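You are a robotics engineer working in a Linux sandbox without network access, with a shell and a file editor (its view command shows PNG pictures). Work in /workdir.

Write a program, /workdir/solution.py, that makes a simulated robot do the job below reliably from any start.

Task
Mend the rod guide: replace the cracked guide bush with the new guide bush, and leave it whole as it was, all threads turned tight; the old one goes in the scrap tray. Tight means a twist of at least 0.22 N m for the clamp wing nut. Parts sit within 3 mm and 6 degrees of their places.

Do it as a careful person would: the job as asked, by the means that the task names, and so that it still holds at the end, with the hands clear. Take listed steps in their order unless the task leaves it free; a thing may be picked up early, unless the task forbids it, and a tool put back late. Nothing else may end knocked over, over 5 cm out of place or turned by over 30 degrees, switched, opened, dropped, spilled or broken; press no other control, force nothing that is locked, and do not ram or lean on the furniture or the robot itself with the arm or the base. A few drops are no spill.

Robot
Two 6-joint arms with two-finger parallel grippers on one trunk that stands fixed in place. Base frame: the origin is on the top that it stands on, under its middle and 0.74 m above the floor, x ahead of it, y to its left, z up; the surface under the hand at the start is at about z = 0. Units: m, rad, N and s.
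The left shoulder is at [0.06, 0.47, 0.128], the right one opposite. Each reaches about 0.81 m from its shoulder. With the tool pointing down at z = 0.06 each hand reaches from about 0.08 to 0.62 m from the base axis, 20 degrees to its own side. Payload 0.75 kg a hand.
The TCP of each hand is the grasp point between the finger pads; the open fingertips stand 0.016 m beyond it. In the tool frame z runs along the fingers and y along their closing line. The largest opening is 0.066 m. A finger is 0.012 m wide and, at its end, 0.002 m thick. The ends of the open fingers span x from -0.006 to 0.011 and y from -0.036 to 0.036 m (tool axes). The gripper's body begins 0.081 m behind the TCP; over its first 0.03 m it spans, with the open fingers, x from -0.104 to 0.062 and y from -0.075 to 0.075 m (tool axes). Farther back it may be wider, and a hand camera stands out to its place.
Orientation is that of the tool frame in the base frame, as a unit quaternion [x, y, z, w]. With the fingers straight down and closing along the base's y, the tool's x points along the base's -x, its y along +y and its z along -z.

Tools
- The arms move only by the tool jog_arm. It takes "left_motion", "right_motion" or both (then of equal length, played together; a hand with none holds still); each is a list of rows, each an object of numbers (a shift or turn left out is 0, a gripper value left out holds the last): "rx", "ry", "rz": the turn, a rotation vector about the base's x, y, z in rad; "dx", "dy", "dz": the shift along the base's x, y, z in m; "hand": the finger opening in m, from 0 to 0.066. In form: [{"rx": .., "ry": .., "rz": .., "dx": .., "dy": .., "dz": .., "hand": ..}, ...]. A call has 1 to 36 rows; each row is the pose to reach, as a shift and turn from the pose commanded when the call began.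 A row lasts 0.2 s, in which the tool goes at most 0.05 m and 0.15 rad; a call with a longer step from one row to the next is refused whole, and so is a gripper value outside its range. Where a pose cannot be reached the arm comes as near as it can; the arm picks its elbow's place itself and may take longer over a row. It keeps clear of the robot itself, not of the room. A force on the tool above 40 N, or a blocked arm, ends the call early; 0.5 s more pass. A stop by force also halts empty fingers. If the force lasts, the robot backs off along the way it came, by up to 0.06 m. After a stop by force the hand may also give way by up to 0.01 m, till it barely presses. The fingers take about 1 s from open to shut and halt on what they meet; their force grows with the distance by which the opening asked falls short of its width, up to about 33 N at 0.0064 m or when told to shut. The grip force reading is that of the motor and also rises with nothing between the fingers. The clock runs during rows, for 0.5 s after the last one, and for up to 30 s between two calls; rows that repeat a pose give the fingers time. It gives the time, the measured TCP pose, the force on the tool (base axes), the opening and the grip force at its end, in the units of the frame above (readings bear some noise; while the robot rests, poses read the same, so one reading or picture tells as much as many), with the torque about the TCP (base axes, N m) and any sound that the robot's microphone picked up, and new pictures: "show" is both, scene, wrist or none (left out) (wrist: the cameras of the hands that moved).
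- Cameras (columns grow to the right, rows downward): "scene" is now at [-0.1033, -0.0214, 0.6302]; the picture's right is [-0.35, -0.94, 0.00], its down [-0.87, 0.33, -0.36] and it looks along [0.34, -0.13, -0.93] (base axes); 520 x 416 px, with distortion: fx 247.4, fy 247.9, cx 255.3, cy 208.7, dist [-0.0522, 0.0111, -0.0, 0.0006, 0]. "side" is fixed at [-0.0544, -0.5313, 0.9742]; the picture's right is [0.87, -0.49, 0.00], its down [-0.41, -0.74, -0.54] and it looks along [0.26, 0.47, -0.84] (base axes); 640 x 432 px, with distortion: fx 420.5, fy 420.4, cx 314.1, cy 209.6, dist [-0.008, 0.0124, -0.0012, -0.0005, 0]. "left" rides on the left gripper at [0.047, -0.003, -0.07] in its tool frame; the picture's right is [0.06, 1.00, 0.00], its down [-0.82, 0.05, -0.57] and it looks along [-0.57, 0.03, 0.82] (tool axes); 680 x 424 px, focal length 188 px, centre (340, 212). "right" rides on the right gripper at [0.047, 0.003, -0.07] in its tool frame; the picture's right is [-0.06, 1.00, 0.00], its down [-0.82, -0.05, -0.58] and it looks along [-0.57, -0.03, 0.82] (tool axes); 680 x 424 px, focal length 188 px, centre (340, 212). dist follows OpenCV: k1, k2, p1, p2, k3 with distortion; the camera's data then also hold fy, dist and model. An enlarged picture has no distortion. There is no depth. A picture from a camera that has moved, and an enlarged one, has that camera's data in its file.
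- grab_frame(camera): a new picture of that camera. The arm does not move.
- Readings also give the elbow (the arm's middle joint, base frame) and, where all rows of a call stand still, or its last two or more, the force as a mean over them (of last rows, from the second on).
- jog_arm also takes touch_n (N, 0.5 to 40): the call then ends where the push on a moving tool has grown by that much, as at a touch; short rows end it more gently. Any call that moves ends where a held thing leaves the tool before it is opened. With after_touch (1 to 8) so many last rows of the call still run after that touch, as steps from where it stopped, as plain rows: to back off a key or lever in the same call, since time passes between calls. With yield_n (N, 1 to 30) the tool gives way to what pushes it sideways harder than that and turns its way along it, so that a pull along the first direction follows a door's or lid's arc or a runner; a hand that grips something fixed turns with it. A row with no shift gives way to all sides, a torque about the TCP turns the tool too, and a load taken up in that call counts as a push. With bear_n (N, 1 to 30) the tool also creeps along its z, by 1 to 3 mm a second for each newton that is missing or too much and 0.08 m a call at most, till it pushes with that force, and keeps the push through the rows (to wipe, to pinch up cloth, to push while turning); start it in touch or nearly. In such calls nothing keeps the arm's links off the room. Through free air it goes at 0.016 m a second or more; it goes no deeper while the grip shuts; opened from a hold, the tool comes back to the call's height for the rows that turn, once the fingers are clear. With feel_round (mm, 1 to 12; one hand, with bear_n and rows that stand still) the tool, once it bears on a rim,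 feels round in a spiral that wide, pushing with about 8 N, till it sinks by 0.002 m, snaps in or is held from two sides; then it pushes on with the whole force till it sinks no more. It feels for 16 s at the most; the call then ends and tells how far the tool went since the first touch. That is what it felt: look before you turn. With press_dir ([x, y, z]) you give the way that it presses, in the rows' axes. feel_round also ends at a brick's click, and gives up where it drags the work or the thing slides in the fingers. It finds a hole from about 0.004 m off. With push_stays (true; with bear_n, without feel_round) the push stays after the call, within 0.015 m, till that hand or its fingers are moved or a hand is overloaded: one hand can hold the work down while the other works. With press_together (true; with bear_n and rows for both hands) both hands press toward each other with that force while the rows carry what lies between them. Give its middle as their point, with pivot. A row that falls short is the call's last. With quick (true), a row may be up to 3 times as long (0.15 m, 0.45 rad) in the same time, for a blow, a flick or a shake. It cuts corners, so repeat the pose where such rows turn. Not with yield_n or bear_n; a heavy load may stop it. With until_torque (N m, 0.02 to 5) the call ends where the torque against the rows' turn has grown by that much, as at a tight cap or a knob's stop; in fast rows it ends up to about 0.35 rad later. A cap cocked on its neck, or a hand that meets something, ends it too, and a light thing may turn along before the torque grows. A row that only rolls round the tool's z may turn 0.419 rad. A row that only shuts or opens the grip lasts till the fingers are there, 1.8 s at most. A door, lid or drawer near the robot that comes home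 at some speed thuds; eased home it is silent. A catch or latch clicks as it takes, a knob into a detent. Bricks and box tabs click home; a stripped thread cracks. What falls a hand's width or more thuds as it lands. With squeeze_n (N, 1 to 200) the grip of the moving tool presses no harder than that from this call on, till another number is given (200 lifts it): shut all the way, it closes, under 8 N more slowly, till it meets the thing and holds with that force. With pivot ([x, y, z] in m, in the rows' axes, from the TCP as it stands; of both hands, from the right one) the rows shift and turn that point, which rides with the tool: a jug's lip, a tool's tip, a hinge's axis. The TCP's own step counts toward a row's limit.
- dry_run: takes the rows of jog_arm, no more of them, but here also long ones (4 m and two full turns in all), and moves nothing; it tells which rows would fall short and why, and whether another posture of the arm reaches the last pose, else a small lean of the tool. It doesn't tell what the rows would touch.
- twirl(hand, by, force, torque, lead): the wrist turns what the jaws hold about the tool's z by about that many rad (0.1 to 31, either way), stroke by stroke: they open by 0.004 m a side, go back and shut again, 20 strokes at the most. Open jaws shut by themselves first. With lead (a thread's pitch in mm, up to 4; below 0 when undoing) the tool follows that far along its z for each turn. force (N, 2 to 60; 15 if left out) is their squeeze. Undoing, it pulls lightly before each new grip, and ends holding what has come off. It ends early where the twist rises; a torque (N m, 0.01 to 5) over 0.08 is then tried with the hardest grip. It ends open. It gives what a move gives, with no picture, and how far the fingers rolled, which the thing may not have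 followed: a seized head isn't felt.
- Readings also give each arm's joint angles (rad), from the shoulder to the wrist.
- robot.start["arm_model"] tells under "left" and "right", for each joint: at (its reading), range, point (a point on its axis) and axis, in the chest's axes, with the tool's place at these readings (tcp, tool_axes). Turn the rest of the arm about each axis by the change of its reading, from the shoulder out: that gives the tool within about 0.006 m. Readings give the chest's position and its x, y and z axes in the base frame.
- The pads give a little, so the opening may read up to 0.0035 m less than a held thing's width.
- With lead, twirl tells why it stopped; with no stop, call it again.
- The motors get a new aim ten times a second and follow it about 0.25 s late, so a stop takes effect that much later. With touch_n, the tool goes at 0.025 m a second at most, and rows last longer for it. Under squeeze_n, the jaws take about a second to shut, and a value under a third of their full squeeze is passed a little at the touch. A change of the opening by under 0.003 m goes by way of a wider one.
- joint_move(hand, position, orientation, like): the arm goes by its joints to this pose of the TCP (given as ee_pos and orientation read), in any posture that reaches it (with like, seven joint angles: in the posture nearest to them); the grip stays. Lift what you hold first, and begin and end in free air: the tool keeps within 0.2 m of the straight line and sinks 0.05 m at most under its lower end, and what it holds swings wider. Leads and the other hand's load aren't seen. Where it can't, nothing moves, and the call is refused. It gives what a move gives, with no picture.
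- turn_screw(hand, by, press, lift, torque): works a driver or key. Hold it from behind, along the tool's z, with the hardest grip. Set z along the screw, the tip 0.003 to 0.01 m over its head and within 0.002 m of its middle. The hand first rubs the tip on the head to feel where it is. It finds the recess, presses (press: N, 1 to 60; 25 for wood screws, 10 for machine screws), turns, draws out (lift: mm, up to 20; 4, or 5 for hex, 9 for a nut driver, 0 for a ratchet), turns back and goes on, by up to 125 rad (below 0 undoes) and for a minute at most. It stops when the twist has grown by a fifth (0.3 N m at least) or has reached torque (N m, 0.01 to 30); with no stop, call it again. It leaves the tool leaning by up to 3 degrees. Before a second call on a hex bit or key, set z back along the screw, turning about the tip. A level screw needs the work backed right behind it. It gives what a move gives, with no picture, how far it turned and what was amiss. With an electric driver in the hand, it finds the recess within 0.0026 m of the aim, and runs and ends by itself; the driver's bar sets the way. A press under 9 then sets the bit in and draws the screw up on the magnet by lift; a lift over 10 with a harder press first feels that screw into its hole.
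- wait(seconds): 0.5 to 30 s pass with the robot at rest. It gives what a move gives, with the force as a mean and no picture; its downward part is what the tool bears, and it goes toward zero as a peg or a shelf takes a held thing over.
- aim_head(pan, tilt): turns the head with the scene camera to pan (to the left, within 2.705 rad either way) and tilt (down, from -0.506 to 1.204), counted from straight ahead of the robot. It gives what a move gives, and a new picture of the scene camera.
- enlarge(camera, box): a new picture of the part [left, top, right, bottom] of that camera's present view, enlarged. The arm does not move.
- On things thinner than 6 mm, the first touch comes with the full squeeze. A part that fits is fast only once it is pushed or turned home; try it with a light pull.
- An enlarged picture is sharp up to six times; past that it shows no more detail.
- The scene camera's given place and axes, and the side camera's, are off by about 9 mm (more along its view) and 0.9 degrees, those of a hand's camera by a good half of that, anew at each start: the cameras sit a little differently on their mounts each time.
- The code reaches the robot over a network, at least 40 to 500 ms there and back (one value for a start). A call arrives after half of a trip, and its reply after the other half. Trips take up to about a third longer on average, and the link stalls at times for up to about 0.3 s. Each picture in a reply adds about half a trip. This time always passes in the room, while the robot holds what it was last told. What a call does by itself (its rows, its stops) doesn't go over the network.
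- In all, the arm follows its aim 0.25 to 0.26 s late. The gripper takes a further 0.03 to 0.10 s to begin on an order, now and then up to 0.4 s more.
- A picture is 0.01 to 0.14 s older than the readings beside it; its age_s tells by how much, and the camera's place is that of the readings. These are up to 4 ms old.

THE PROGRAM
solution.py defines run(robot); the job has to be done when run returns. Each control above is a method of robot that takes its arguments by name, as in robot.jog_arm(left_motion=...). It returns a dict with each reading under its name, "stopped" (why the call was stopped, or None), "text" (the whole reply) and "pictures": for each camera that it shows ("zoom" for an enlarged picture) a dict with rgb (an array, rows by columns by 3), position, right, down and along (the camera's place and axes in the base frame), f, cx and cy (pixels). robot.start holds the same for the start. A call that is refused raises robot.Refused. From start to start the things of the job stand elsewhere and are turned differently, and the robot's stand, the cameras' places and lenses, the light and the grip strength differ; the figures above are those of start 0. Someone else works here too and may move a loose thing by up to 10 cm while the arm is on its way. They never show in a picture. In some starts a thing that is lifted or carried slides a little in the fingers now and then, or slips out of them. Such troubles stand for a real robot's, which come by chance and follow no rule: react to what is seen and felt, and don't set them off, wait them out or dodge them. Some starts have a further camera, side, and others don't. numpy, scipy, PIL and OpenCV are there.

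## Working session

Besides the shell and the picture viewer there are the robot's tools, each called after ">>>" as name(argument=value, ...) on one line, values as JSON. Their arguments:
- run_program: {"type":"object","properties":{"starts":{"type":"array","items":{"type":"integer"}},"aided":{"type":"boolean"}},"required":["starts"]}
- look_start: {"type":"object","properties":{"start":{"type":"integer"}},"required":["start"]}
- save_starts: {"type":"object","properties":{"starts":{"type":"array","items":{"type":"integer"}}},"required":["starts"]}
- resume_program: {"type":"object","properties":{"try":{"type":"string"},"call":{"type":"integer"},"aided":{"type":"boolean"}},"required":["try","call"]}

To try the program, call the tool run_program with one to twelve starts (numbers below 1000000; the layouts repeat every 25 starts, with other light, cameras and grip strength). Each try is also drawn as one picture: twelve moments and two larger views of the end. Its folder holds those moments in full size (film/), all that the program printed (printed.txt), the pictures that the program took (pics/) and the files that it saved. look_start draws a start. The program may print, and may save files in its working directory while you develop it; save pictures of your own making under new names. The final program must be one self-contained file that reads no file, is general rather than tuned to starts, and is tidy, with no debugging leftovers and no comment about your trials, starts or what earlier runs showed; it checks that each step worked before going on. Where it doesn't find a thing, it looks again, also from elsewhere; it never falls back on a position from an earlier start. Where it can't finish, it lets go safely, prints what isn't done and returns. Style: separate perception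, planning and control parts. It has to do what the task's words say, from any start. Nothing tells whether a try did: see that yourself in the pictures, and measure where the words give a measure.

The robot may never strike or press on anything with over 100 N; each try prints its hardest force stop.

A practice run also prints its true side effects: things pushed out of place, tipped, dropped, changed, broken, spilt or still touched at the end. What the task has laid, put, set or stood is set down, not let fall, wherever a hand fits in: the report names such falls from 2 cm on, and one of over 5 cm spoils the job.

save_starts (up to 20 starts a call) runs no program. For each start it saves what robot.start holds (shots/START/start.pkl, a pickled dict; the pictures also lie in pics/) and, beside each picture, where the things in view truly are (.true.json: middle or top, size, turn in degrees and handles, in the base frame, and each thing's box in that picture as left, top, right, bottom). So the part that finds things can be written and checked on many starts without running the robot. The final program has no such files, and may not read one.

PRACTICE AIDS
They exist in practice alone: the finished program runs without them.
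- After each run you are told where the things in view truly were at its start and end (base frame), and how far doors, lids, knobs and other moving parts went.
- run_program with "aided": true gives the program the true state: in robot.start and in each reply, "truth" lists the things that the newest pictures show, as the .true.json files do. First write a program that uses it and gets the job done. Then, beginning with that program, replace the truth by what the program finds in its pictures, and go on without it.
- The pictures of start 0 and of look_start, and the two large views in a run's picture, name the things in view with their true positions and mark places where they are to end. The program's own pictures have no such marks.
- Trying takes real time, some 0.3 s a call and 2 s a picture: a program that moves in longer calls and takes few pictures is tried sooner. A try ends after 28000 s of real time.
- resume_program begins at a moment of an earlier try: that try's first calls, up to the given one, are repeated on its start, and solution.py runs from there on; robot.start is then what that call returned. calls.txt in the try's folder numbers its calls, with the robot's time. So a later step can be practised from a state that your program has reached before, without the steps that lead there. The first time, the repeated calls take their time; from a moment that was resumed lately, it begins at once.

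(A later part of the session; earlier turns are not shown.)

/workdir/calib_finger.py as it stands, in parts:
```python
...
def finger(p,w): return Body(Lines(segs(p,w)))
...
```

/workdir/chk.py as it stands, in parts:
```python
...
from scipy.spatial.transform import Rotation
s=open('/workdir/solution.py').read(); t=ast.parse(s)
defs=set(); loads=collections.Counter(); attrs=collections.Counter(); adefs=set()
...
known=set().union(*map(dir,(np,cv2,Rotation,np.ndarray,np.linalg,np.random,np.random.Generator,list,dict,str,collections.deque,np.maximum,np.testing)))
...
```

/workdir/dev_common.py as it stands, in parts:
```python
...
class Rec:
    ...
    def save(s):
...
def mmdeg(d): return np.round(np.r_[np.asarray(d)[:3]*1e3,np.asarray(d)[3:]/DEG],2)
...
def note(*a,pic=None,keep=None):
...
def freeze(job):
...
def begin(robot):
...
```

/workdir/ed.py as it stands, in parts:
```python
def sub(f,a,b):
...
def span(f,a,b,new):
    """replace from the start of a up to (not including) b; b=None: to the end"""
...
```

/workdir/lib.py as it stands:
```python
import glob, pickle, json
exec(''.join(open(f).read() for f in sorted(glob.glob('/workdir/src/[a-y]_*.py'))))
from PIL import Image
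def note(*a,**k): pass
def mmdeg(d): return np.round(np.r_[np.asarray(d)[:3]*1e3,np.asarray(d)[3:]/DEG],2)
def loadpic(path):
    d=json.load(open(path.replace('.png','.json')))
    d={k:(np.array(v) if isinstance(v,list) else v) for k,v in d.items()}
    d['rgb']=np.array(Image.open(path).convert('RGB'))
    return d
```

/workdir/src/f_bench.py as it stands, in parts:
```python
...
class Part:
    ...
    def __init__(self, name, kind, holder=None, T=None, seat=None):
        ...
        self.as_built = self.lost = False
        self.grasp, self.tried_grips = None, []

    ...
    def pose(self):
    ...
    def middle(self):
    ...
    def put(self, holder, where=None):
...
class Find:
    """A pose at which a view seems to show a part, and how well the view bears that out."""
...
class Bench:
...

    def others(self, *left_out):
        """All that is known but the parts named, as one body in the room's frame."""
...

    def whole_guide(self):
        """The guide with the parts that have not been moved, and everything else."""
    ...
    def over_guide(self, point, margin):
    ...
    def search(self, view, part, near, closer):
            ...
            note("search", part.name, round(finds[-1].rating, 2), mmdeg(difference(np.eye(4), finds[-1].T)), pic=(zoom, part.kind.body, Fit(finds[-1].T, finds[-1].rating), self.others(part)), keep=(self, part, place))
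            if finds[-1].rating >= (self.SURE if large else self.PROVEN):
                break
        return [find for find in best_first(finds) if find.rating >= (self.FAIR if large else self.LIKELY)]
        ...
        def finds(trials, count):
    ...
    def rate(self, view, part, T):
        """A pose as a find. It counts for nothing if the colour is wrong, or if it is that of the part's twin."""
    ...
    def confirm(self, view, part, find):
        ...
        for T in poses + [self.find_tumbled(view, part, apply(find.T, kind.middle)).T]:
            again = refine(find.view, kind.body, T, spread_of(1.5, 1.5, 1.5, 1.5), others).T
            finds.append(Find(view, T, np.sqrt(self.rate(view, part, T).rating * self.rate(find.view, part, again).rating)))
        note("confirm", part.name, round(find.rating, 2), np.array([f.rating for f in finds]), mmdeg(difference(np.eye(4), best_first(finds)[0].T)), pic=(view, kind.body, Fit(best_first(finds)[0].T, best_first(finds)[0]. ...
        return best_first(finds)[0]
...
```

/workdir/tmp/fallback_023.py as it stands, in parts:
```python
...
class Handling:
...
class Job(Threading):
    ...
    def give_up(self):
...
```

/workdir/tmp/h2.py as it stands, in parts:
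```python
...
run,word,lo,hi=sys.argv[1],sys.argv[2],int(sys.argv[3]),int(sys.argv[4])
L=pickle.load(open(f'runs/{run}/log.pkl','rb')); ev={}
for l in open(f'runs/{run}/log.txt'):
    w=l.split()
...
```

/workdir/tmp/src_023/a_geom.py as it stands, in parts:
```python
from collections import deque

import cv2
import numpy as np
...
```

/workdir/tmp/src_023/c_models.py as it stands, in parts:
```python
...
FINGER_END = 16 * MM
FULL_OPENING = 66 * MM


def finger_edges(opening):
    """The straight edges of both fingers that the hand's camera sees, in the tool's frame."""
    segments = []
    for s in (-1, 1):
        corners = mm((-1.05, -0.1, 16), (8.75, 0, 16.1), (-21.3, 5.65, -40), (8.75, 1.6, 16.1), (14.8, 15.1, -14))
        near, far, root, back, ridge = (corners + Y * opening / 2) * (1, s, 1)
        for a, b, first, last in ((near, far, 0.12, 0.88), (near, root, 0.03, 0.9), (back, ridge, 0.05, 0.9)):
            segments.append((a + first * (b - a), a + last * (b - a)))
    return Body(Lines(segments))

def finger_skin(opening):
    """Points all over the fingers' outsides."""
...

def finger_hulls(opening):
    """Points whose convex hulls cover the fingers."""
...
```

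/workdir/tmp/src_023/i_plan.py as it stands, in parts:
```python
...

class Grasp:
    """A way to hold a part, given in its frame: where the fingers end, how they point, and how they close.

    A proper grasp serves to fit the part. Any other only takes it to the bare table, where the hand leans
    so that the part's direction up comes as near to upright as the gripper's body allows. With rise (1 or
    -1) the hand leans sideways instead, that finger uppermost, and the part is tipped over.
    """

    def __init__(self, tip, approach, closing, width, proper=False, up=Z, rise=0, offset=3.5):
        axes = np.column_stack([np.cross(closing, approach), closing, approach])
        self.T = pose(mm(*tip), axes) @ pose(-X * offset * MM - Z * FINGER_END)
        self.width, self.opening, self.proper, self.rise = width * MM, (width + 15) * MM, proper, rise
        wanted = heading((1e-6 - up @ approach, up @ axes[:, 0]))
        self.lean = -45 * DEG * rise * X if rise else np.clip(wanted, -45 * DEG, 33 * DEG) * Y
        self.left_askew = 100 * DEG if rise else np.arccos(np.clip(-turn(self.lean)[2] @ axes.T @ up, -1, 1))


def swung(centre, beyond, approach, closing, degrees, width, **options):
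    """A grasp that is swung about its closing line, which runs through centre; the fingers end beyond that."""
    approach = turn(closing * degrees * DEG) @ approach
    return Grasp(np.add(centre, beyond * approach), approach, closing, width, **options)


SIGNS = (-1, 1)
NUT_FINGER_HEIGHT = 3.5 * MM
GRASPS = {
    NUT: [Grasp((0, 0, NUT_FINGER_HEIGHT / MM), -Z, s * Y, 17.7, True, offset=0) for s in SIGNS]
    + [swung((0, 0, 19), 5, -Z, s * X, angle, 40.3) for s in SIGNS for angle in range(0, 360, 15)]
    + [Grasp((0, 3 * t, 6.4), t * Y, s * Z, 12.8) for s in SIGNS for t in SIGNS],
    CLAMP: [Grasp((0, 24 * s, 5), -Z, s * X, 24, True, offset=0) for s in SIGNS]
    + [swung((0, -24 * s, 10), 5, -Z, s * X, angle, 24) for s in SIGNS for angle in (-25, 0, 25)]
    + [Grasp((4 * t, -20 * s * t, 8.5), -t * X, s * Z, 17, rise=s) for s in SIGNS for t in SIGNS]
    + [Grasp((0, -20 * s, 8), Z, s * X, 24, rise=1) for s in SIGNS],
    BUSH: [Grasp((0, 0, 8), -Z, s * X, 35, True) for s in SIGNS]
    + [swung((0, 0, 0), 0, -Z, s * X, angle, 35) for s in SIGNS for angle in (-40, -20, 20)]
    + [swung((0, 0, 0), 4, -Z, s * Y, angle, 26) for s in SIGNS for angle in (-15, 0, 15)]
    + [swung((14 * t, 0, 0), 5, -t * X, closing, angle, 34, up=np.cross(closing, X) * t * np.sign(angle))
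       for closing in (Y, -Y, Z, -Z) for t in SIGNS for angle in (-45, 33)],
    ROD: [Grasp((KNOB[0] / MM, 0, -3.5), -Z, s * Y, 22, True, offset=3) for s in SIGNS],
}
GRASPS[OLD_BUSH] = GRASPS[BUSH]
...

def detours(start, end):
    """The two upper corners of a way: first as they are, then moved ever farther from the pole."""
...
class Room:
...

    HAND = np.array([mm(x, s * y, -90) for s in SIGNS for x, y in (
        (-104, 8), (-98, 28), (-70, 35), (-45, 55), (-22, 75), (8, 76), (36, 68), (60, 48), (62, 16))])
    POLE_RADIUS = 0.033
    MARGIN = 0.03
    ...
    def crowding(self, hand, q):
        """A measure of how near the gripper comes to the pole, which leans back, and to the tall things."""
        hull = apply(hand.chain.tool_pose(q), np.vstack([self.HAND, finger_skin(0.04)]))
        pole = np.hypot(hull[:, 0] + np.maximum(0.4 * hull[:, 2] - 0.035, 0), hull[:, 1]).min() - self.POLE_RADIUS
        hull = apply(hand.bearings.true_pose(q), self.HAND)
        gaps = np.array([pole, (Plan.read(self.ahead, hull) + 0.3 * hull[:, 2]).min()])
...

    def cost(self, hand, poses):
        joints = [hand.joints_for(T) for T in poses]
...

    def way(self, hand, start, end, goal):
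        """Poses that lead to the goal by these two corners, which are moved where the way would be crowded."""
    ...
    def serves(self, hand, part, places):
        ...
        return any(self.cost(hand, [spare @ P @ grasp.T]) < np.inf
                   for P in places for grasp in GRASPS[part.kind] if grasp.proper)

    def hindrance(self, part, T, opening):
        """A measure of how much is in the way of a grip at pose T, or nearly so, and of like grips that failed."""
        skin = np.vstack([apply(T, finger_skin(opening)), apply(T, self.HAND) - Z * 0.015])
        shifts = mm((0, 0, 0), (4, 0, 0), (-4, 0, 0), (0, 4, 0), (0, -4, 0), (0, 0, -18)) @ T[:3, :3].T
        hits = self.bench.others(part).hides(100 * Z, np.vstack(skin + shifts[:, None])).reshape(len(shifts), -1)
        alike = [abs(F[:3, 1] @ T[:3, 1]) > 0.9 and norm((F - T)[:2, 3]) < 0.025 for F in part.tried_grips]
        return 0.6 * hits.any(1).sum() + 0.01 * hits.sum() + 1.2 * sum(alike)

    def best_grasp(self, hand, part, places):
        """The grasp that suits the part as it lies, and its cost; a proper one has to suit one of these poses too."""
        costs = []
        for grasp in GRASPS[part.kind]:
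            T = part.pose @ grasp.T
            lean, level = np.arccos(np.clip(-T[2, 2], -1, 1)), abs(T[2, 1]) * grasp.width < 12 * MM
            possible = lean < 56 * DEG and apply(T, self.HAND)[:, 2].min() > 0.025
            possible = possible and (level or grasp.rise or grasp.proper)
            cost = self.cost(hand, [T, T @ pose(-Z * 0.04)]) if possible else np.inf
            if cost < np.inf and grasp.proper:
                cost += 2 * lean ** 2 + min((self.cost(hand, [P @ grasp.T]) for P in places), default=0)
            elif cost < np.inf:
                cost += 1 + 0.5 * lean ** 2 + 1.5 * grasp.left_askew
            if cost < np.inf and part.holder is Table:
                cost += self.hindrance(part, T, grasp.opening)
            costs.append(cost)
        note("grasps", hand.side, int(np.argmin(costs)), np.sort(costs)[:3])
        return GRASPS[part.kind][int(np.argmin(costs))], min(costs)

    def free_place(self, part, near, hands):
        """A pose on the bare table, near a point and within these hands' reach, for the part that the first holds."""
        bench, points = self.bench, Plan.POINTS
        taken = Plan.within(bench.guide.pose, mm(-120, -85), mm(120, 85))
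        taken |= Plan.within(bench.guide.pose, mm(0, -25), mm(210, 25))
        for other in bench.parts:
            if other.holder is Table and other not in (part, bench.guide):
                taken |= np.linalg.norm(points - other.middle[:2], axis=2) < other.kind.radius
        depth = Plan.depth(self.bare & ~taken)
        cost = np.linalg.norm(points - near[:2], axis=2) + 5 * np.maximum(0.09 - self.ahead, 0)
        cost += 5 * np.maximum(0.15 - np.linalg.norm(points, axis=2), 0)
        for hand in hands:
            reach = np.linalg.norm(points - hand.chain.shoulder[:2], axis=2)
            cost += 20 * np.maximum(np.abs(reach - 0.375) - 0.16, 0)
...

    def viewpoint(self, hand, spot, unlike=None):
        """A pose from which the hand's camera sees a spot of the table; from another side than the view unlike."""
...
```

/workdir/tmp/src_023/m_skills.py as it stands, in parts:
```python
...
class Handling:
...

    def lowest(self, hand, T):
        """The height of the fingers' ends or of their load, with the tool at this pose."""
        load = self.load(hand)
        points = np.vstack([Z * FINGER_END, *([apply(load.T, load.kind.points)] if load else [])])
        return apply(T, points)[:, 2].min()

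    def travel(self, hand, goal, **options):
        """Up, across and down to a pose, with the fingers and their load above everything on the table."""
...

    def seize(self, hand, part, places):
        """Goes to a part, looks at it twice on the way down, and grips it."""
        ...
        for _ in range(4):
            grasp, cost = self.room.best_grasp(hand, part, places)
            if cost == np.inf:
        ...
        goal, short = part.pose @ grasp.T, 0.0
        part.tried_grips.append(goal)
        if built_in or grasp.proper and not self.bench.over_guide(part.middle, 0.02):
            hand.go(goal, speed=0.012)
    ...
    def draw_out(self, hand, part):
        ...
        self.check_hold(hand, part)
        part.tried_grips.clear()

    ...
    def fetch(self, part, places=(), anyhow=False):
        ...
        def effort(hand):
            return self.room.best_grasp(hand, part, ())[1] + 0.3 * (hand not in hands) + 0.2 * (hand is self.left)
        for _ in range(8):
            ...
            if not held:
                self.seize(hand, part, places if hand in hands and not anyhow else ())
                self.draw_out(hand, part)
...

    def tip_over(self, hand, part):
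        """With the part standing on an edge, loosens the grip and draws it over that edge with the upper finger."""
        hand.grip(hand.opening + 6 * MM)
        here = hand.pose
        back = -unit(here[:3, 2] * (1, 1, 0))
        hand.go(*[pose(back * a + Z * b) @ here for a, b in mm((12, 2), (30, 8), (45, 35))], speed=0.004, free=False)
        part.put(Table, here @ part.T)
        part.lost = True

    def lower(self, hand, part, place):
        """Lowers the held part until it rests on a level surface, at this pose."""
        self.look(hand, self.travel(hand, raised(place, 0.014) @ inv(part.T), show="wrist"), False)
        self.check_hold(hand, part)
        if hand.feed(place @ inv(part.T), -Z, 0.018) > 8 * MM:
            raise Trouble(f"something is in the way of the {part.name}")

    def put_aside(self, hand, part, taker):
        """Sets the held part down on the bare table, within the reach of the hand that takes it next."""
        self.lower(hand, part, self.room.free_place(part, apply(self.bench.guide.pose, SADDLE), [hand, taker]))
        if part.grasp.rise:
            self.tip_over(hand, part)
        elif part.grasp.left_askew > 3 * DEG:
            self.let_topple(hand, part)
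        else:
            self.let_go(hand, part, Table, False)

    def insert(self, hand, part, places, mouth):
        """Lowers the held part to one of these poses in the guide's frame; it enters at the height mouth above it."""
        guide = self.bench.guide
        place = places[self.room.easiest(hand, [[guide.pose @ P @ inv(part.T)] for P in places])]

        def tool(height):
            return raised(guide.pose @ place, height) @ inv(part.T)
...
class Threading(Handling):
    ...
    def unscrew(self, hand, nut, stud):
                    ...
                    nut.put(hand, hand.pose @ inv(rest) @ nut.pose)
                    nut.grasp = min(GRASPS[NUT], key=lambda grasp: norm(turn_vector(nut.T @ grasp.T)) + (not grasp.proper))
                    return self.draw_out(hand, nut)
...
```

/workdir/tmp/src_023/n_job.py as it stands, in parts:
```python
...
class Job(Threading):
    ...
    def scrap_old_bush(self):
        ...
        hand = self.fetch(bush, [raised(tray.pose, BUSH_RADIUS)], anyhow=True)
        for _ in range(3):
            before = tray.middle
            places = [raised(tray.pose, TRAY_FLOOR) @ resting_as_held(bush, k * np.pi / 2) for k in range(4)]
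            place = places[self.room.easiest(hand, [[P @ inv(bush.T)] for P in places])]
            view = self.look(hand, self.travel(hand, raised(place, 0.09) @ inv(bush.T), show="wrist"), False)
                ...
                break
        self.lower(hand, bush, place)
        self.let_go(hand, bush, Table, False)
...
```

```bash
cd /workdir && cat > tmp/e81.py <<'EOF'
import sys; sys.path.insert(0,'/workdir')
from ed import *
span('i','class Grasp:','def detours(', '''class Grasp:
    """A way to hold a part, given in its frame: where the fingers end, how they point, and how they close.

    Only a proper grasp serves to fit the part. Any other takes it to the bare table, to be righted there.
    """

    def __init__(self, tip, approach, closing, width, proper=True, offset=3.5):
        axes = np.column_stack([np.cross(closing, approach), closing, approach])
        self.T = pose(mm(*tip), axes) @ pose(-X * offset * MM - Z * FINGER_END)
        self.width, self.opening, self.proper = width * MM, (width + 15) * MM, proper


SIGNS = (-1, 1)
NUT_FINGER_HEIGHT = 3.5 * MM
GRASPS = {
    NUT: [Grasp((0, 0, NUT_FINGER_HEIGHT / MM), -Z, s * Y, 17.7, offset=0) for s in SIGNS],
    CLAMP: [Grasp((0, 24 * s, 5), -Z, s * X, 24, offset=0) for s in SIGNS],
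    BUSH: [Grasp((0, 0, 8), -Z, s * X, 35) for s in SIGNS],
    ROD: [Grasp((KNOB[0] / MM, 0, -3.5), -Z, s * Y, 22, offset=3) for s in SIGNS],
}
# Lines along which a part can be pinched: middle, direction, length, and how far the fingers reach beyond.
PINCH_LINES = {
    NUT: [((0, 0, 19), X, 40.3, 4)]
    + [((0, 0, 6.4), turn(Z * angle * DEG) @ X, 17.7, 2.5) for angle in (55, 90, 125)]
    + [line for s in SIGNS for line in (((0, 7 * s, 6.4), Z, 12.8, 4), ((15 * s, 0, 17), Y, 3.8, 4))],
    CLAMP: [((0, y, 8.5), X, 24, 0) for y in (-44, -22, 22, 44)] + [((0, 22 * s, 8.5), Z, 17, -3) for s in SIGNS],
    BUSH: [((0, 0, 0), X, 35, -4)]
    + [((x, 0, 0), turn(X * k * np.pi / 4) @ Y, width, 4)
       for k in range(4) for x, width in ((-15, 34), (0, 26), (15, 34))],
    ROD: [],
}
GRASPS[OLD_BUSH], PINCH_LINES[OLD_BUSH] = GRASPS[BUSH], PINCH_LINES[BUSH]


class Rest:
    """A way to set down a part that sits in the tool at the pose held: its pose T over the origin, and the cost.

    A hand that leans about its closing line turns the part by as much. One that leans sideways stands it
    on an edge, over which it then tips it by a quarter turn in all.
    """

    LEANS = [Y * angle * DEG for angle in range(-55, 36, 5)] + [X * s * 50 * DEG for s in SIGNS]

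    def __init__(self, kind, grasp, held, lean):
        self.tips = lean[0] != 0
        self.pressed = self.tips or grasp.proper
        T = kind.resting(pointing_down(0) @ turn(lean) @ held[:3, :3])
        tool = T @ inv(held)
        lowest = min(apply(tool, finger_skin(grasp.width + 4 * MM))[:, 2].min(), apply(tool, GRIPPER)[:, 2].min() - 0.018)
        self.T = raised(T, max(-lowest, 0 if self.pressed else 2 * MM))
        up = -turn(lean * (1.8, 1, 1))[2] @ held[:3, :3]
        askew = abs(np.arcsin(np.clip(up[0], -1, 1))) if kind.round_about_x else np.arccos(np.clip(up[2], -1, 1))
        left = askew if askew < 36 * DEG else 2.5 if askew < 135 * DEG else 4
        self.cost = left + 0.4 * lean @ lean + 40 * apply(self.T, kind.middle)[2] + 100 * max(-lowest, 0)


def best_rest(kind, grasp, held, leans=Rest.LEANS):
    if grasp.proper:
        return Rest(kind, grasp, inv(grasp.T), 0 * X)
    return min((Rest(kind, grasp, held, lean) for lean in leans), key=lambda rest: rest.cost)


def pinches(kind, T):
    """The grasps along those pinch lines that are about level, with the part at pose T; each with a cost."""
    up = T[2, :3]
    floor = (kind.points @ up).min() + 0.5 * MM
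    for centre, line, width, beyond in PINCH_LINES[kind]:
        for sign, swing in product(SIGNS, (-45, -30, -15, 0, 15, 30)) if abs(line @ up) < 0.6 else ():
            approach = turn(sign * line * swing * DEG) @ unit(line * (line @ up) - up)
            grasp = Grasp(centre + beyond * approach, approach, sign * line, width, False)
            sunk = max(floor - (apply(grasp.T, finger_skin(grasp.opening)) @ up).min(), 0)
            grasp.T = pose(up * sunk) @ grasp.T
            shut = apply(grasp.T, finger_skin(grasp.width + 2 * MM))
            if sunk < 4 * MM and not kind.body.hides(-approach, shut).any():
                yield grasp, 0.6 + 150 * sunk + 8 * norm(mm(*centre) - kind.middle)


def ranked_grasps(kind, T, anyhow):
    """The grasps for a part at pose T with their costs, the cheapest first; anyhow: it need not be righted."""
    ranked = []
    for grasp, cost in [(grasp, 0.0) for grasp in GRASPS[kind]] + list(pinches(kind, T)):
        tool = T @ grasp.T
        lean, clearance = np.arccos(np.clip(-tool[2, 2], -1, 1)), apply(tool, GRIPPER)[:, 2].min()
        if lean < (40 if grasp.proper else 50) * DEG and clearance > 0.018:
            cost += (2 if grasp.proper else 0.7) * lean ** 2 + 40 * max(0.035 - clearance, 0)
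            if not grasp.proper:
                cost += best_rest(kind, grasp, inv(grasp.T), [0 * X] if anyhow else Rest.LEANS).cost
            ranked.append((grasp, cost))
    return sorted(ranked, key=lambda pair: pair[1])


''')
sub('i','''    HAND = np.array([mm(x, s * y, -90) for s in SIGNS for x, y in (
        (-104, 8), (-98, 28), (-70, 35), (-45, 55), (-22, 75), (8, 76), (36, 68), (60, 48), (62, 16))])
''','')
sub('i','np.vstack([self.HAND, finger_skin(0.04)])','np.vstack([GRIPPER, finger_skin(0.04)])')
sub('i','apply(hand.bearings.true_pose(q), self.HAND)','apply(hand.bearings.true_pose(q), GRIPPER)')
span('i','    def cost(self, hand, poses):','    def way(','''    def strain(self, hand, q):
        """A measure of how near the arm is to being stretched, folded, or straight in the wrist."""
        elbow, twist, pitch, roll = q[2], abs(q[3]), q[4], abs(q[5])
        if roll > 2.75 or pitch < 0.3 or twist > 1.6:
            return np.inf
        wrist = 4 * max(0.7 - pitch, 0) + 4 * max(twist - 1, 0) + 0.01 * roll ** 2
        return wrist + 8 * max(elbow - 2.3, 0) * max(twist - 0.2, 0) + 15 * max(0.03 - hand.chain.spare(q), 0)

    def cost(self, hand, poses):
        joints = [hand.joints_for(T) for T in poses]
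        if any(q is None for q in joints):
            return np.inf
        return sum(self.crowding(hand, q) + self.strain(hand, q) for q in joints)

''')
sub('i','''                   for P in places for grasp in GRASPS[part.kind] if grasp.proper)''','''                   for P in places for grasp in GRASPS[part.kind])''')
span('i','    def hindrance(','    def viewpoint(','''    def hindrance(self, part, T, opening):
        """A measure of how much is in the way of the hand at pose T, or nearly so, and of like tries that failed."""
        shifts = mm((0, 0, 0), (4, 0, 0), (-4, 0, 0), (0, 4, 0), (0, -4, 0), (0, 0, -18), (0, 0, -35))
        skin = apply(T, np.vstack(finger_skin(opening) + shifts[:, None]))
        hits = self.bench.others(part).hides(100 * Z, skin).reshape(len(shifts), -1)
        struck = Placed(gripper_model(opening), T).hides(-100 * Z, self.bench.cloud(part)).sum()
        alike = [abs(F[:3, 1] @ T[:3, 1]) > 0.9 and norm((F - T)[:2, 3]) < 0.025 for F in part.tries]
        return 0.6 * hits.any(1).sum() + 0.01 * hits.sum() + 0.8 * np.sqrt(struck) + 1.2 * sum(alike)

    def best_grasp(self, hand, part, places, anyhow):
        """The grasp that suits the part as it lies, and its cost; a proper one has to suit one of these poses too."""
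        best, least = None, np.inf
        for grasp, cost in ranked_grasps(part.kind, part.pose, anyhow):
            if cost >= least:
                break
            T = part.pose @ grasp.T
            cost += self.cost(hand, [T, T @ pose(-Z * 0.04)])
            if cost < least and grasp.proper:
                cost += min((self.cost(hand, [P @ grasp.T]) for P in places), default=0)
            if cost < least and (part.holder is Table or not grasp.proper):
                cost += self.hindrance(part, T, grasp.opening)
            if cost < least:
                best, least = grasp, cost
        note("grasps", hand.side, round(least, 2), best and (best.proper, round(best.width * 1e3), np.round((part.pose @ best.T)[2, :3], 2)))
        return best, least

    def free_place(self, part, rest, near, hands):
        """A pose like rest on the bare table, near a point and within the hands' reach; the first holds the part."""
        bench, points = self.bench, Plan.POINTS
        taken = Plan.within(bench.guide.pose, mm(-120, -85), mm(120, 85))
        taken |= Plan.within(bench.guide.pose, mm(0, -25), mm(210, 25))
        for other in bench.parts:
            if other.holder is Table and other not in (part, bench.guide):
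                taken |= np.linalg.norm(points - other.middle[:2], axis=2) < other.kind.radius
        depth, untaken = Plan.depth(self.bare & ~taken), Plan.depth(~taken)
        cost = np.linalg.norm(points - near[:2], axis=2) + 5 * np.maximum(0.09 - self.ahead, 0)
        cost += 5 * np.maximum(0.15 - np.linalg.norm(points, axis=2), 0)
        cost += sum(np.linalg.norm(points - F[:2, 3], axis=2) < 0.05 for F in part.tries)
        for hand in hands:
            cost += self.remoteness(hand, points)
        options = []
        for yaw in np.arange(0, 2 * np.pi, np.pi / 6):
            turned = flat_pose(0, 0, 0, yaw) @ rest
            tool = turned @ inv(part.T)
            hull = np.vstack([apply(tool, GRIPPER * share) for share in (0.5, 1)])
            ends = [s * turned[:3, 1] * max(part.kind.radius - 0.022, 0) for s in (-1, 0, 1)]
            room = [Plan.read(depth, points + point[:2]) - 0.036 for point in ends]
            room += [Plan.read(depth, points + point[:2]) - 0.01 for point in hull[hull[:, 2] < 0.04]]
            room += [Plan.read(untaken, points + point[:2]) for point in hull[hull[:, 2] < 0.09][::2]]
            total = cost - 20 * np.minimum(np.min(room, axis=0), 0)
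            if tool[2, 2] > -0.9:
                total += self.remoteness(hands[0], points - 0.17 * tool[:2, 2], 0.08)
            shift = pose((*points[np.unravel_index(total.argmin(), total.shape)], 0))
            effort = self.cost(hands[0], [raised(shift @ tool, z) for z in (0, 0.1)])
            options.append((total.min() + effort, shift @ turned))
        total, place = min(options, key=lambda option: option[0])
        note("place", round(total, 2), mmdeg(difference(np.eye(4), place)), np.round((place @ inv(part.T))[2, :3], 2))
        if total == np.inf:
            raise Trouble(f"there is no place for the {part.name}")
        return place

    def remoteness(self, hand, points, band=0.16):
        """A measure of how far points lie outside the ring round the shoulder in which the wrist is at ease."""
        return 20 * np.maximum(np.abs(np.linalg.norm(points - hand.chain.shoulder[:2], axis=2) - 0.375) - band, 0)

''')
sub('a','from collections import deque\n','from collections import deque\nfrom itertools import product\n')
sub('c','''FULL_OPENING = 66 * MM
''','''FULL_OPENING = 66 * MM
GRIPPER = np.array([mm(x, s * y, -90) for s in (-1, 1) for x, y in (
    (-104, 8), (-98, 28), (-70, 35), (-45, 55), (-22, 75), (8, 76), (36, 68), (60, 48), (62, 16))[::s]])


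def gripper_model(opening):
    """The gripper's body with a margin, and the linkage between it and the fingers, in the tool's frame."""
    outline = cv2.convexHull(GRIPPER[:, :2].astype(np.float32))[:, 0] * 1.08
    linkage = box(mm(-27, 24), mm(-46, 46) + (-opening / 2, opening / 2), mm(-81, -32))
    return Body(Prism([(x, y, -75 * MM) for x, y in outline], -Z * 0.15), linkage)
''')
span('c','def finger_skin(','def finger_hulls','''FINGER_SECTIONS = ((16, -1, 9, 2), (6, -5, 11, 6), (-4, -8, 13, 11), (-14, -12, 15, 15), (-26, -16, 19, 34),
                   (-38, -21, 23, 46))
FINGER = np.array([mm(x, y, z) for z, left, right, thick in FINGER_SECTIONS
                   for x in np.linspace(left, right, 3) for y in np.linspace(0, thick, 3)])


def finger_skin(opening):
    """Points all over the fingers' outsides."""
    return np.vstack([(FINGER + Y * opening / 2) * (1, s, 1) for s in (-1, 1)])


''')
sub('f','self.grasp, self.tried_grips = None, []','self.grasp, self.tries = None, []')
span('f','    def others(self, *left_out):','    def whole_guide','''    def known(self, *left_out):
        return [p for p in self.parts if self.guide.holder and p.holder and not p.lost and p not in left_out]

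    def others(self, *left_out):
        """All that is known but the parts named, as one body in the room's frame."""
        return Body(*[Placed(part.kind.body, part.pose) for part in self.known(*left_out)])

    def cloud(self, *left_out):
        """Points on the edges of all that is known but the parts named."""
        return np.vstack([apply(part.pose, part.kind.points) for part in self.known(*left_out)])

''')
sub('f','''            again = refine(find.view, kind.body, T, spread_of(1.5, 1.5, 1.5, 1.5), others).T
            finds.append(Find(view, T, np.sqrt(self.rate(view, part, T).rating * self.rate(find.view, part, again).rating)))
''','''            again = best_fit(find.view, kind.body, kind.middle, [T], 0.004, spread_of(1.5, 1.5, 1.5, 1.5), others).T
            both = self.rate(view, part, T).rating * self.rate(find.view, part, again).rating
            finds.append(Find(view, T, np.sqrt(both)))
''')
sub('f','''            if finds[-1].rating >= (self.SURE if large else self.PROVEN):
''','''            expected = norm((apply(finds[-1].T, part.kind.middle) - near)[:2]) < 0.03
            if finds[-1].rating >= (self.SURE if large else self.PROVEN - 0.12 * expected):
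''')
# control
span('m','    def lowest(self, hand, T):','    def travel(','''    def lowest(self, hand, T):
        """The height of the lowest point of the hand or its load, with the tool at this pose."""
        load = self.load(hand)
        points = np.vstack([Z * FINGER_END, GRIPPER, *([apply(load.T, load.kind.points)] if load else [])])
        return apply(T, points)[:, 2].min()

''')
sub('m','def seize(self, hand, part, places):','def seize(self, hand, part, places, anyhow=False):')
sub('m','self.room.best_grasp(hand, part, places)','self.room.best_grasp(hand, part, places, anyhow)')
sub('m','part.tried_grips.append(goal)','part.tries.append(goal)')
sub('m','''        if built_in or grasp.proper and not self.bench.over_guide(part.middle, 0.02):''','''        if grasp.proper and (built_in or not self.bench.over_guide(part.middle, 0.02)):''')
sub('m','part.tried_grips.clear()','part.tries.clear()')
sub('m','''            return self.room.best_grasp(hand, part, ())[1] + 0.3 * (hand not in hands) + 0.2 * (hand is self.left)''','''            cost = self.room.best_grasp(hand, part, (), anyhow and hand in hands)[1]
            return cost + 0.3 * (hand not in hands) + 0.2 * (hand is self.left)''')
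sub('m','places if hand in hands and not anyhow else ())','places if hand in hands and not anyhow else (), anyhow and hand in hands)')
span('m','    def tip_over(','    def insert(','''    def tip_over(self, hand, part):
        """With the part standing on an edge, loosens the grip and draws it over that edge with the upper finger."""
        hand.grip(hand.opening + 4 * MM)
        part.put(Table)
        part.lost = True
        here = hand.pose
        back = -unit(here[:3, 2] * (1, 1, 0))
        hand.go(*[pose(back * a + Z * b) @ here for a, b in mm((14, 0), (30, 12), (45, 40))], speed=0.004, free=False)

    def lower(self, hand, part, place, pressed):
        """Lowers the held part to this pose over a level surface, or, if pressed, until it rests on it."""
        goal = place @ inv(part.T)
        part.tries.append(goal)
        self.look(hand, self.travel(hand, raised(goal, 0.014), show="wrist"), False)
        self.check_hold(hand, part)
        if hand.feed(place @ inv(part.T) if part.grasp.proper else goal, -Z, 0.018 * pressed) > 8 * MM:
            raise Trouble(f"something is in the way of the {part.name}")
        part.tries.clear()

    def put_aside(self, hand, part, taker):
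        """Sets the held part down on the bare table, within the reach of the hand that takes it next."""
        rest, saddle = best_rest(part.kind, part.grasp, part.T), apply(self.bench.guide.pose, SADDLE)
        note("rest", rest.tips, round(rest.cost, 2), np.round(rest.T[2], 3))
        self.lower(hand, part, self.room.free_place(part, rest.T, saddle, [hand, taker]), rest.pressed)
        if part.grasp.proper:
            self.let_go(hand, part, Table, False)
        elif rest.tips:
            self.tip_over(hand, part)
        else:
            self.let_topple(hand, part)

''')
sub('m','''key=lambda grasp: norm(turn_vector(nut.T @ grasp.T)) + (not grasp.proper))''','''key=lambda grasp: norm(turn_vector(nut.T @ grasp.T)))''')
sub('n','''        for _ in range(3):
            before = tray.middle
            places = [raised(tray.pose, TRAY_FLOOR) @ resting_as_held(bush, k * np.pi / 2) for k in range(4)]
''','''        rest = best_rest(bush.kind, bush.grasp, bush.T, [0 * X])
        for _ in range(3):
            before = tray.middle
            places = [tray.pose @ flat_pose(0, 0, TRAY_FLOOR, k * np.pi / 2) @ rest.T for k in range(4)]
''')
sub('n','self.lower(hand, bush, place)','self.lower(hand, bush, place, rest.pressed)')
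EOF
python3 tmp/e81.py && python3 build.py && python3 chk.py
cat > tmp/p1.py <<'EOF'
import sys,time; sys.path.insert(0,'/workdir')
from offline import *
for name,kind,R in [('nut90',NUT,turn(X*90*DEG)),('nut90r',NUT,turn(Y*20*DEG)@turn(X*90*DEG)),('nut119',NUT,turn(X*119*DEG)),('nut180',NUT,turn(X*180*DEG)),('nut0',NUT,np.eye(3)),
  ('clamp90',CLAMP,turn(Y*90*DEG)),('clamp180',CLAMP,turn(Y*180*DEG)),('bush90',BUSH,turn(Y*90*DEG)),('bush0',BUSH,np.eye(3))]:
    T=kind.resting(R); t=time.time(); r=ranked_grasps(kind,T,False); print(name,len(r),round(time.time()-t,2)); seen=set()
    for g,c in r:
        rest=best_rest(kind,g,inv(g.T)); key=(g.width,rest.tips,g.proper,rest.cost>2.5)
        if key in seen: continue
        seen.add(key); tool=rest.T@g.T
        print('   ',round(c,2),g.proper,round(g.width*1e3),'tip',apply(g.T,mm(3.5,0,16))*1e3,'pick up',(T@g.T)[2,:3],'put up',tool[2,:3],'part up',rest.T[2,:3],round(rest.cost,2),'gap',round(apply(rest.T,kind.points)[:,2].min()*1e3,1))
EOF
python3 tmp/p1.py
```

```text
unknown names []
unknown attrs ['Refused']
unused []
long lines [(718, 122), (1146, 122), (2209, 122)]
2231 lines
nut90 26 0.04
    1.57 False 13 tip [0.  3.  6.4] pick up [ 0. -0. -1.] put up [ 0.   -0.77 -0.64] part up [0.   0.64 0.77] 0.9 gap 0.0
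    1.89 False 40 tip [ 0.   -3.46 17.  ] pick up [ 0.5   0.   -0.87] put up [-0.82  0.   -0.57] part up [0.   0.09 1.  ] 1.04 gap 2.0
    3.58 False 40 tip [ 0. -4. 19.] pick up [ 0.  0. -1.] put up [-0.09  0.   -1.  ] part up [ 0.    1.   -0.09] 2.93 gap 2.0
nut90r 13 0.03
    1.57 False 13 tip [1.37 3.24 6.4 ] pick up [ 0. -0. -1.] put up [ 0.   -0.77 -0.64] part up [-0.22  0.6   0.77] 0.9 gap 0.0
nut119 22 0.04
    1.75 False 13 tip [0.  3.  6.4] pick up [ 0.    0.48 -0.87] put up [ 0.   -0.77 -0.64] part up [0.   0.64 0.77] 0.9 gap 0.0
    2.74 False 40 tip [ 0.   -2.48 18.09] pick up [ 0.5   0.   -0.87] put up [-0.82  0.   -0.57] part up [0.   0.56 0.83] 1.63 gap 2.0
    3.55 False 40 tip [ 0.   -3.47 20.93] pick up [-0.  0. -1.] put up [-0.  0. -1.] part up [ 0.    0.87 -0.48] 2.89 gap 2.0
nut180 58 0.1
    3.82 False 18 tip [0.  0.  8.9] pick up [ 0. -0. -1.] put up [ 0.    0.77 -0.64] part up [-0.   -0.77 -0.64] 3.17 gap 0.0
    3.97 False 40 tip [ 0.   -1.04 22.18] pick up [-0.26  0.   -0.97] put up [ 0.57  0.   -0.82] part up [ 0.    0.77 -0.64] 3.17 gap 2.0
    4.04 False 4 tip [-13.96   0.    20.86] pick up [-0.26 -0.   -0.97] put up [ 0.    0.77 -0.64] part up [-0.17 -0.77 -0.62] 3.26 gap 0.0
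nut0 54 0.09
    0.0 True 18 tip [3.5 0.  3.5] pick up [ 0.  0. -1.] put up [ 0.  0. -1.] part up [0. 0. 1.] 0.48 gap 0.0
    1.2 False 18 tip [0.  0.  3.9] pick up [ 0.  0. -1.] put up [ 0.  0. -1.] part up [0. 0. 1.] 0.56 gap 2.0
    1.22 False 40 tip [ 0.  0. 15.] pick up [ 0.  0. -1.] put up [ 0.  0. -1.] part up [0. 0. 1.] 0.56 gap 2.0
    1.29 False 4 tip [-15.   0.  13.] pick up [ 0.  0. -1.] put up [ 0.  0. -1.] part up [0. 0. 1.] 0.56 gap 2.0
clamp90 24 0.04
    1.65 False 17 tip [ -3.  -22.    8.5] pick up [ 0. -0. -1.] put up [ 0.   -0.77 -0.64] part up [-0.64  0.    0.77] 0.87 gap 0.0
clamp180 48 0.09
    4.17 False 24 tip [  0.  -22.    8.5] pick up [ 0.  0. -1.] put up [ 0.    0.77 -0.64] part up [-0.77  0.   -0.64] 3.39 gap 0.0
bush90 80 0.14
    1.99 False 34 tip [-11.   0.   0.] pick up [ 0. -0. -1.] put up [ 0.    0.77 -0.64] part up [-0.64 -0.   -0.77] 1.27 gap 0.0
    2.34 False 34 tip [-12.17   0.     2.83] pick up [-0.71  0.   -0.71] put up [ 0.57  0.   -0.82] part up [-0.17  0.   -0.98] 1.19 gap 2.0
bush0 44 0.07
    0.0 True 35 tip [0. 0. 8.] pick up [ 0.  0. -1.] put up [ 0.  0. -1.] part up [0. 0. 1.] 0.68 gap 0.0
    1.36 False 35 tip [0. 0. 4.] pick up [ 0.  0. -1.] put up [ 0.  0. -1.] part up [0. 0. 1.] 0.76 gap 2.0
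    1.36 False 26 tip [ 0.  0. -4.] pick up [ 0.  0. -1.] put up [ 0.  0. -1.] part up [0. 0. 1.] 0.76 gap 2.0
    1.48 False 34 tip [-15.   0.  -4.] pick up [ 0.  0. -1.] put up [ 0.  0. -1.] part up [0. 0. 1.] 0.76 gap 2.0
```

```bash
cd /workdir && ls -la --time-style=full-iso tmp/fallback_023.py runs/025_start127 | cut -c30-; nproc; python3 - <<'EOF'
import re
for l in open('/workdir/runs/025_start127/calls.txt').readlines()[:3]: print(l[:150])
EOF
cat > dev3.py <<'EOF'
KINDS=['nut']; N=5; OVER=0.35
def tilt_of(link,part):
    w={'wing nut':'nut','clamp':'bush clamp','new bush':'new guide'}[part.name]
    return [(np.round(np.array(t['centre'])*1e3).astype(int).tolist(),t['tilt']) for t in link.readings.get('truth') or [] if w in t['name'] and 'tilt' in t and abs(t['centre'][2]-.071)>.001]
def run(robot):
    robot,link,job,first=begin(robot); b=job.bench
    rng=np.random.default_rng(int(link.readings['right_joint angles'][3]*1e3)+int(robot.start['pictures']['right']['rgb'].sum()))
    steps=job.steps(); done=[first]
    def upto(k):
        for i in range(done[0],k+1):
            note('=====',i,steps[i][0]); job.attempt(steps[i][1]); pickle.dump({**freeze(job),'next':i+1},open(f'cp_{i}.pkl','wb'))
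        done[0]=max(done[0],k+1)
    try:
        for kind in KINDS:
            upto({'bush':0,'nut':1,'clamp':3}[kind])
            part,places={'bush':(b.new_bush,[pose(SADDLE)]),'nut':(b.nuts[0],job.nut_places(0)),'clamp':(b.clamp,[pose(SADDLE)])}[kind]
            get=lambda: job.fetch(part,[b.guide.pose@P for P in places])
            hand=job.attempt(get)
            for n in range(N):
                over=rng.uniform()<OVER
                P=job.room.free_place(part,best_rest(part.kind,part.grasp,part.T).T,apply(b.guide.pose,SADDLE),[hand]); T=P@inv(part.T)
                if over: T[:2,3]=apply(b.guide.pose,mm(rng.uniform(-90,10),rng.uniform(-70,70),0))[:2]
                lean=rng.normal(0,.15,3) if kind=='nut' or over else rng.choice([-1,1])*rng.uniform(.5,.8)*X
                T=T@pose(rotation=turn(lean)); T=raised(T,0.1-job.lowest(hand,T))
                try: job.travel(hand,T)
                except Trouble as t: note('no way to drop',t)
                hand.grip(hand.opening+0.012); hand.grip(0.0); c0=len(robot.log); t0=time.process_time(); note('DROP',part.name,over)
                state=[0]
                def again():
                    if not state[0]: state[0]=1; raise Trouble('dropped on purpose')
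                    return get()
                hand=job.attempt(again)
                note('RECOVERED',kind,'over' if over else 'aside',len(robot.log)-c0,'calls',round(time.process_time()-t0),'cpu')
            job.attempt(lambda: job.put_aside(get(),part,job.right))
        print('done')
    except Trouble as t: print('gave up:',t); note('GAVE UP',t); job.give_up()
    finally: robot.save()
EOF
python3 build.py dev3.py
cat > tmp/h3.py <<'EOF'
"""h3.py run word [lo hi]: short story of a run"""
import pickle,sys,glob,numpy as np
for run in sorted(glob.glob(f'runs/{sys.argv[1]}*')):
    word=sys.argv[2].split(','); lo,hi=(int(sys.argv[3]),int(sys.argv[4])) if len(sys.argv)>3 else (0,10**6)
    L=pickle.load(open(f'{run}/log.pkl','rb')); ev={}; print('##',run,len(L)); off=0
    lines=[l.split() for l in open(f'{run}/log.txt')]; base=int(lines[0][0]) if lines[0][0].isdigit() else 0
    for w in lines:
        if not w[0].isdigit(): continue
        n=int(w[0])-base
        if w[1]=='seize': s='grip'+('' if 'True' in w[:5] else str(round(float(w[-2].strip('(,'))*1e3)))
        elif w[1]=='rest': s='' if float(w[3])<.7 and w[2]=='False' else ('tip' if w[2]=='True' else 'swing')+w[3]
        elif w[1]=='TROUBLE': s='' if 'purpose' in w else '!'+' '.join(w[2:14])
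        elif w[1]=='confirm': s='c'+str(max(float(x.strip('[]')) for x in ' '.join(w).split('[')[1].split(']')[0].split()))
        elif w[1] in('DROP','RECOVERED','GAVE'): s=' '.join(w[1:])
        else: continue
        if s: ev.setdefault(n,[]).append(s)
    last=None; out=[]
    for i in range(lo,min(hi,len(L))):
        r=L[i][2]; t=[(round(t['centre'][2]*1e3),round(t['tilt'])) for t in r.get('truth') or [] if any(w in t['name'] for w in word) and 'tilt' in t and abs(t['centre'][2]-.071)>.001]
        last=t or last
        for s in ev.get(i,[]):
            out.append(('\n' if s.startswith('DROP') else '')+f'{i+base}:{s}'+(str(last).replace(' ','').strip('[]') if s[0] in 'c!' else ''))
    print(' '.join(out))
EOF
```

```text
52 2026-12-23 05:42:41.415461584 +0000 tmp/fallback_023.py



4096 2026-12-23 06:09:21.970242922 +0000 .
4096 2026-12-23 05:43:53.342169844 +0000 ..
9711 1970-01-01 00:00:00.000000000 +0000 calls.txt
4096 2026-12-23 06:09:21.918242919 +0000 film
1107 1970-01-01 00:00:00.000000000 +0000 film.png
0480 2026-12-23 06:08:42.658040223 +0000 pics
  95 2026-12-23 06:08:48.158739660 +0000 printed.txt
2652 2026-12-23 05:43:53.348006531 +0000 solution.py
2
1 4.2 s jog_arm

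2 5.8 s jog_arm

3 7.5 s jog_arm
```

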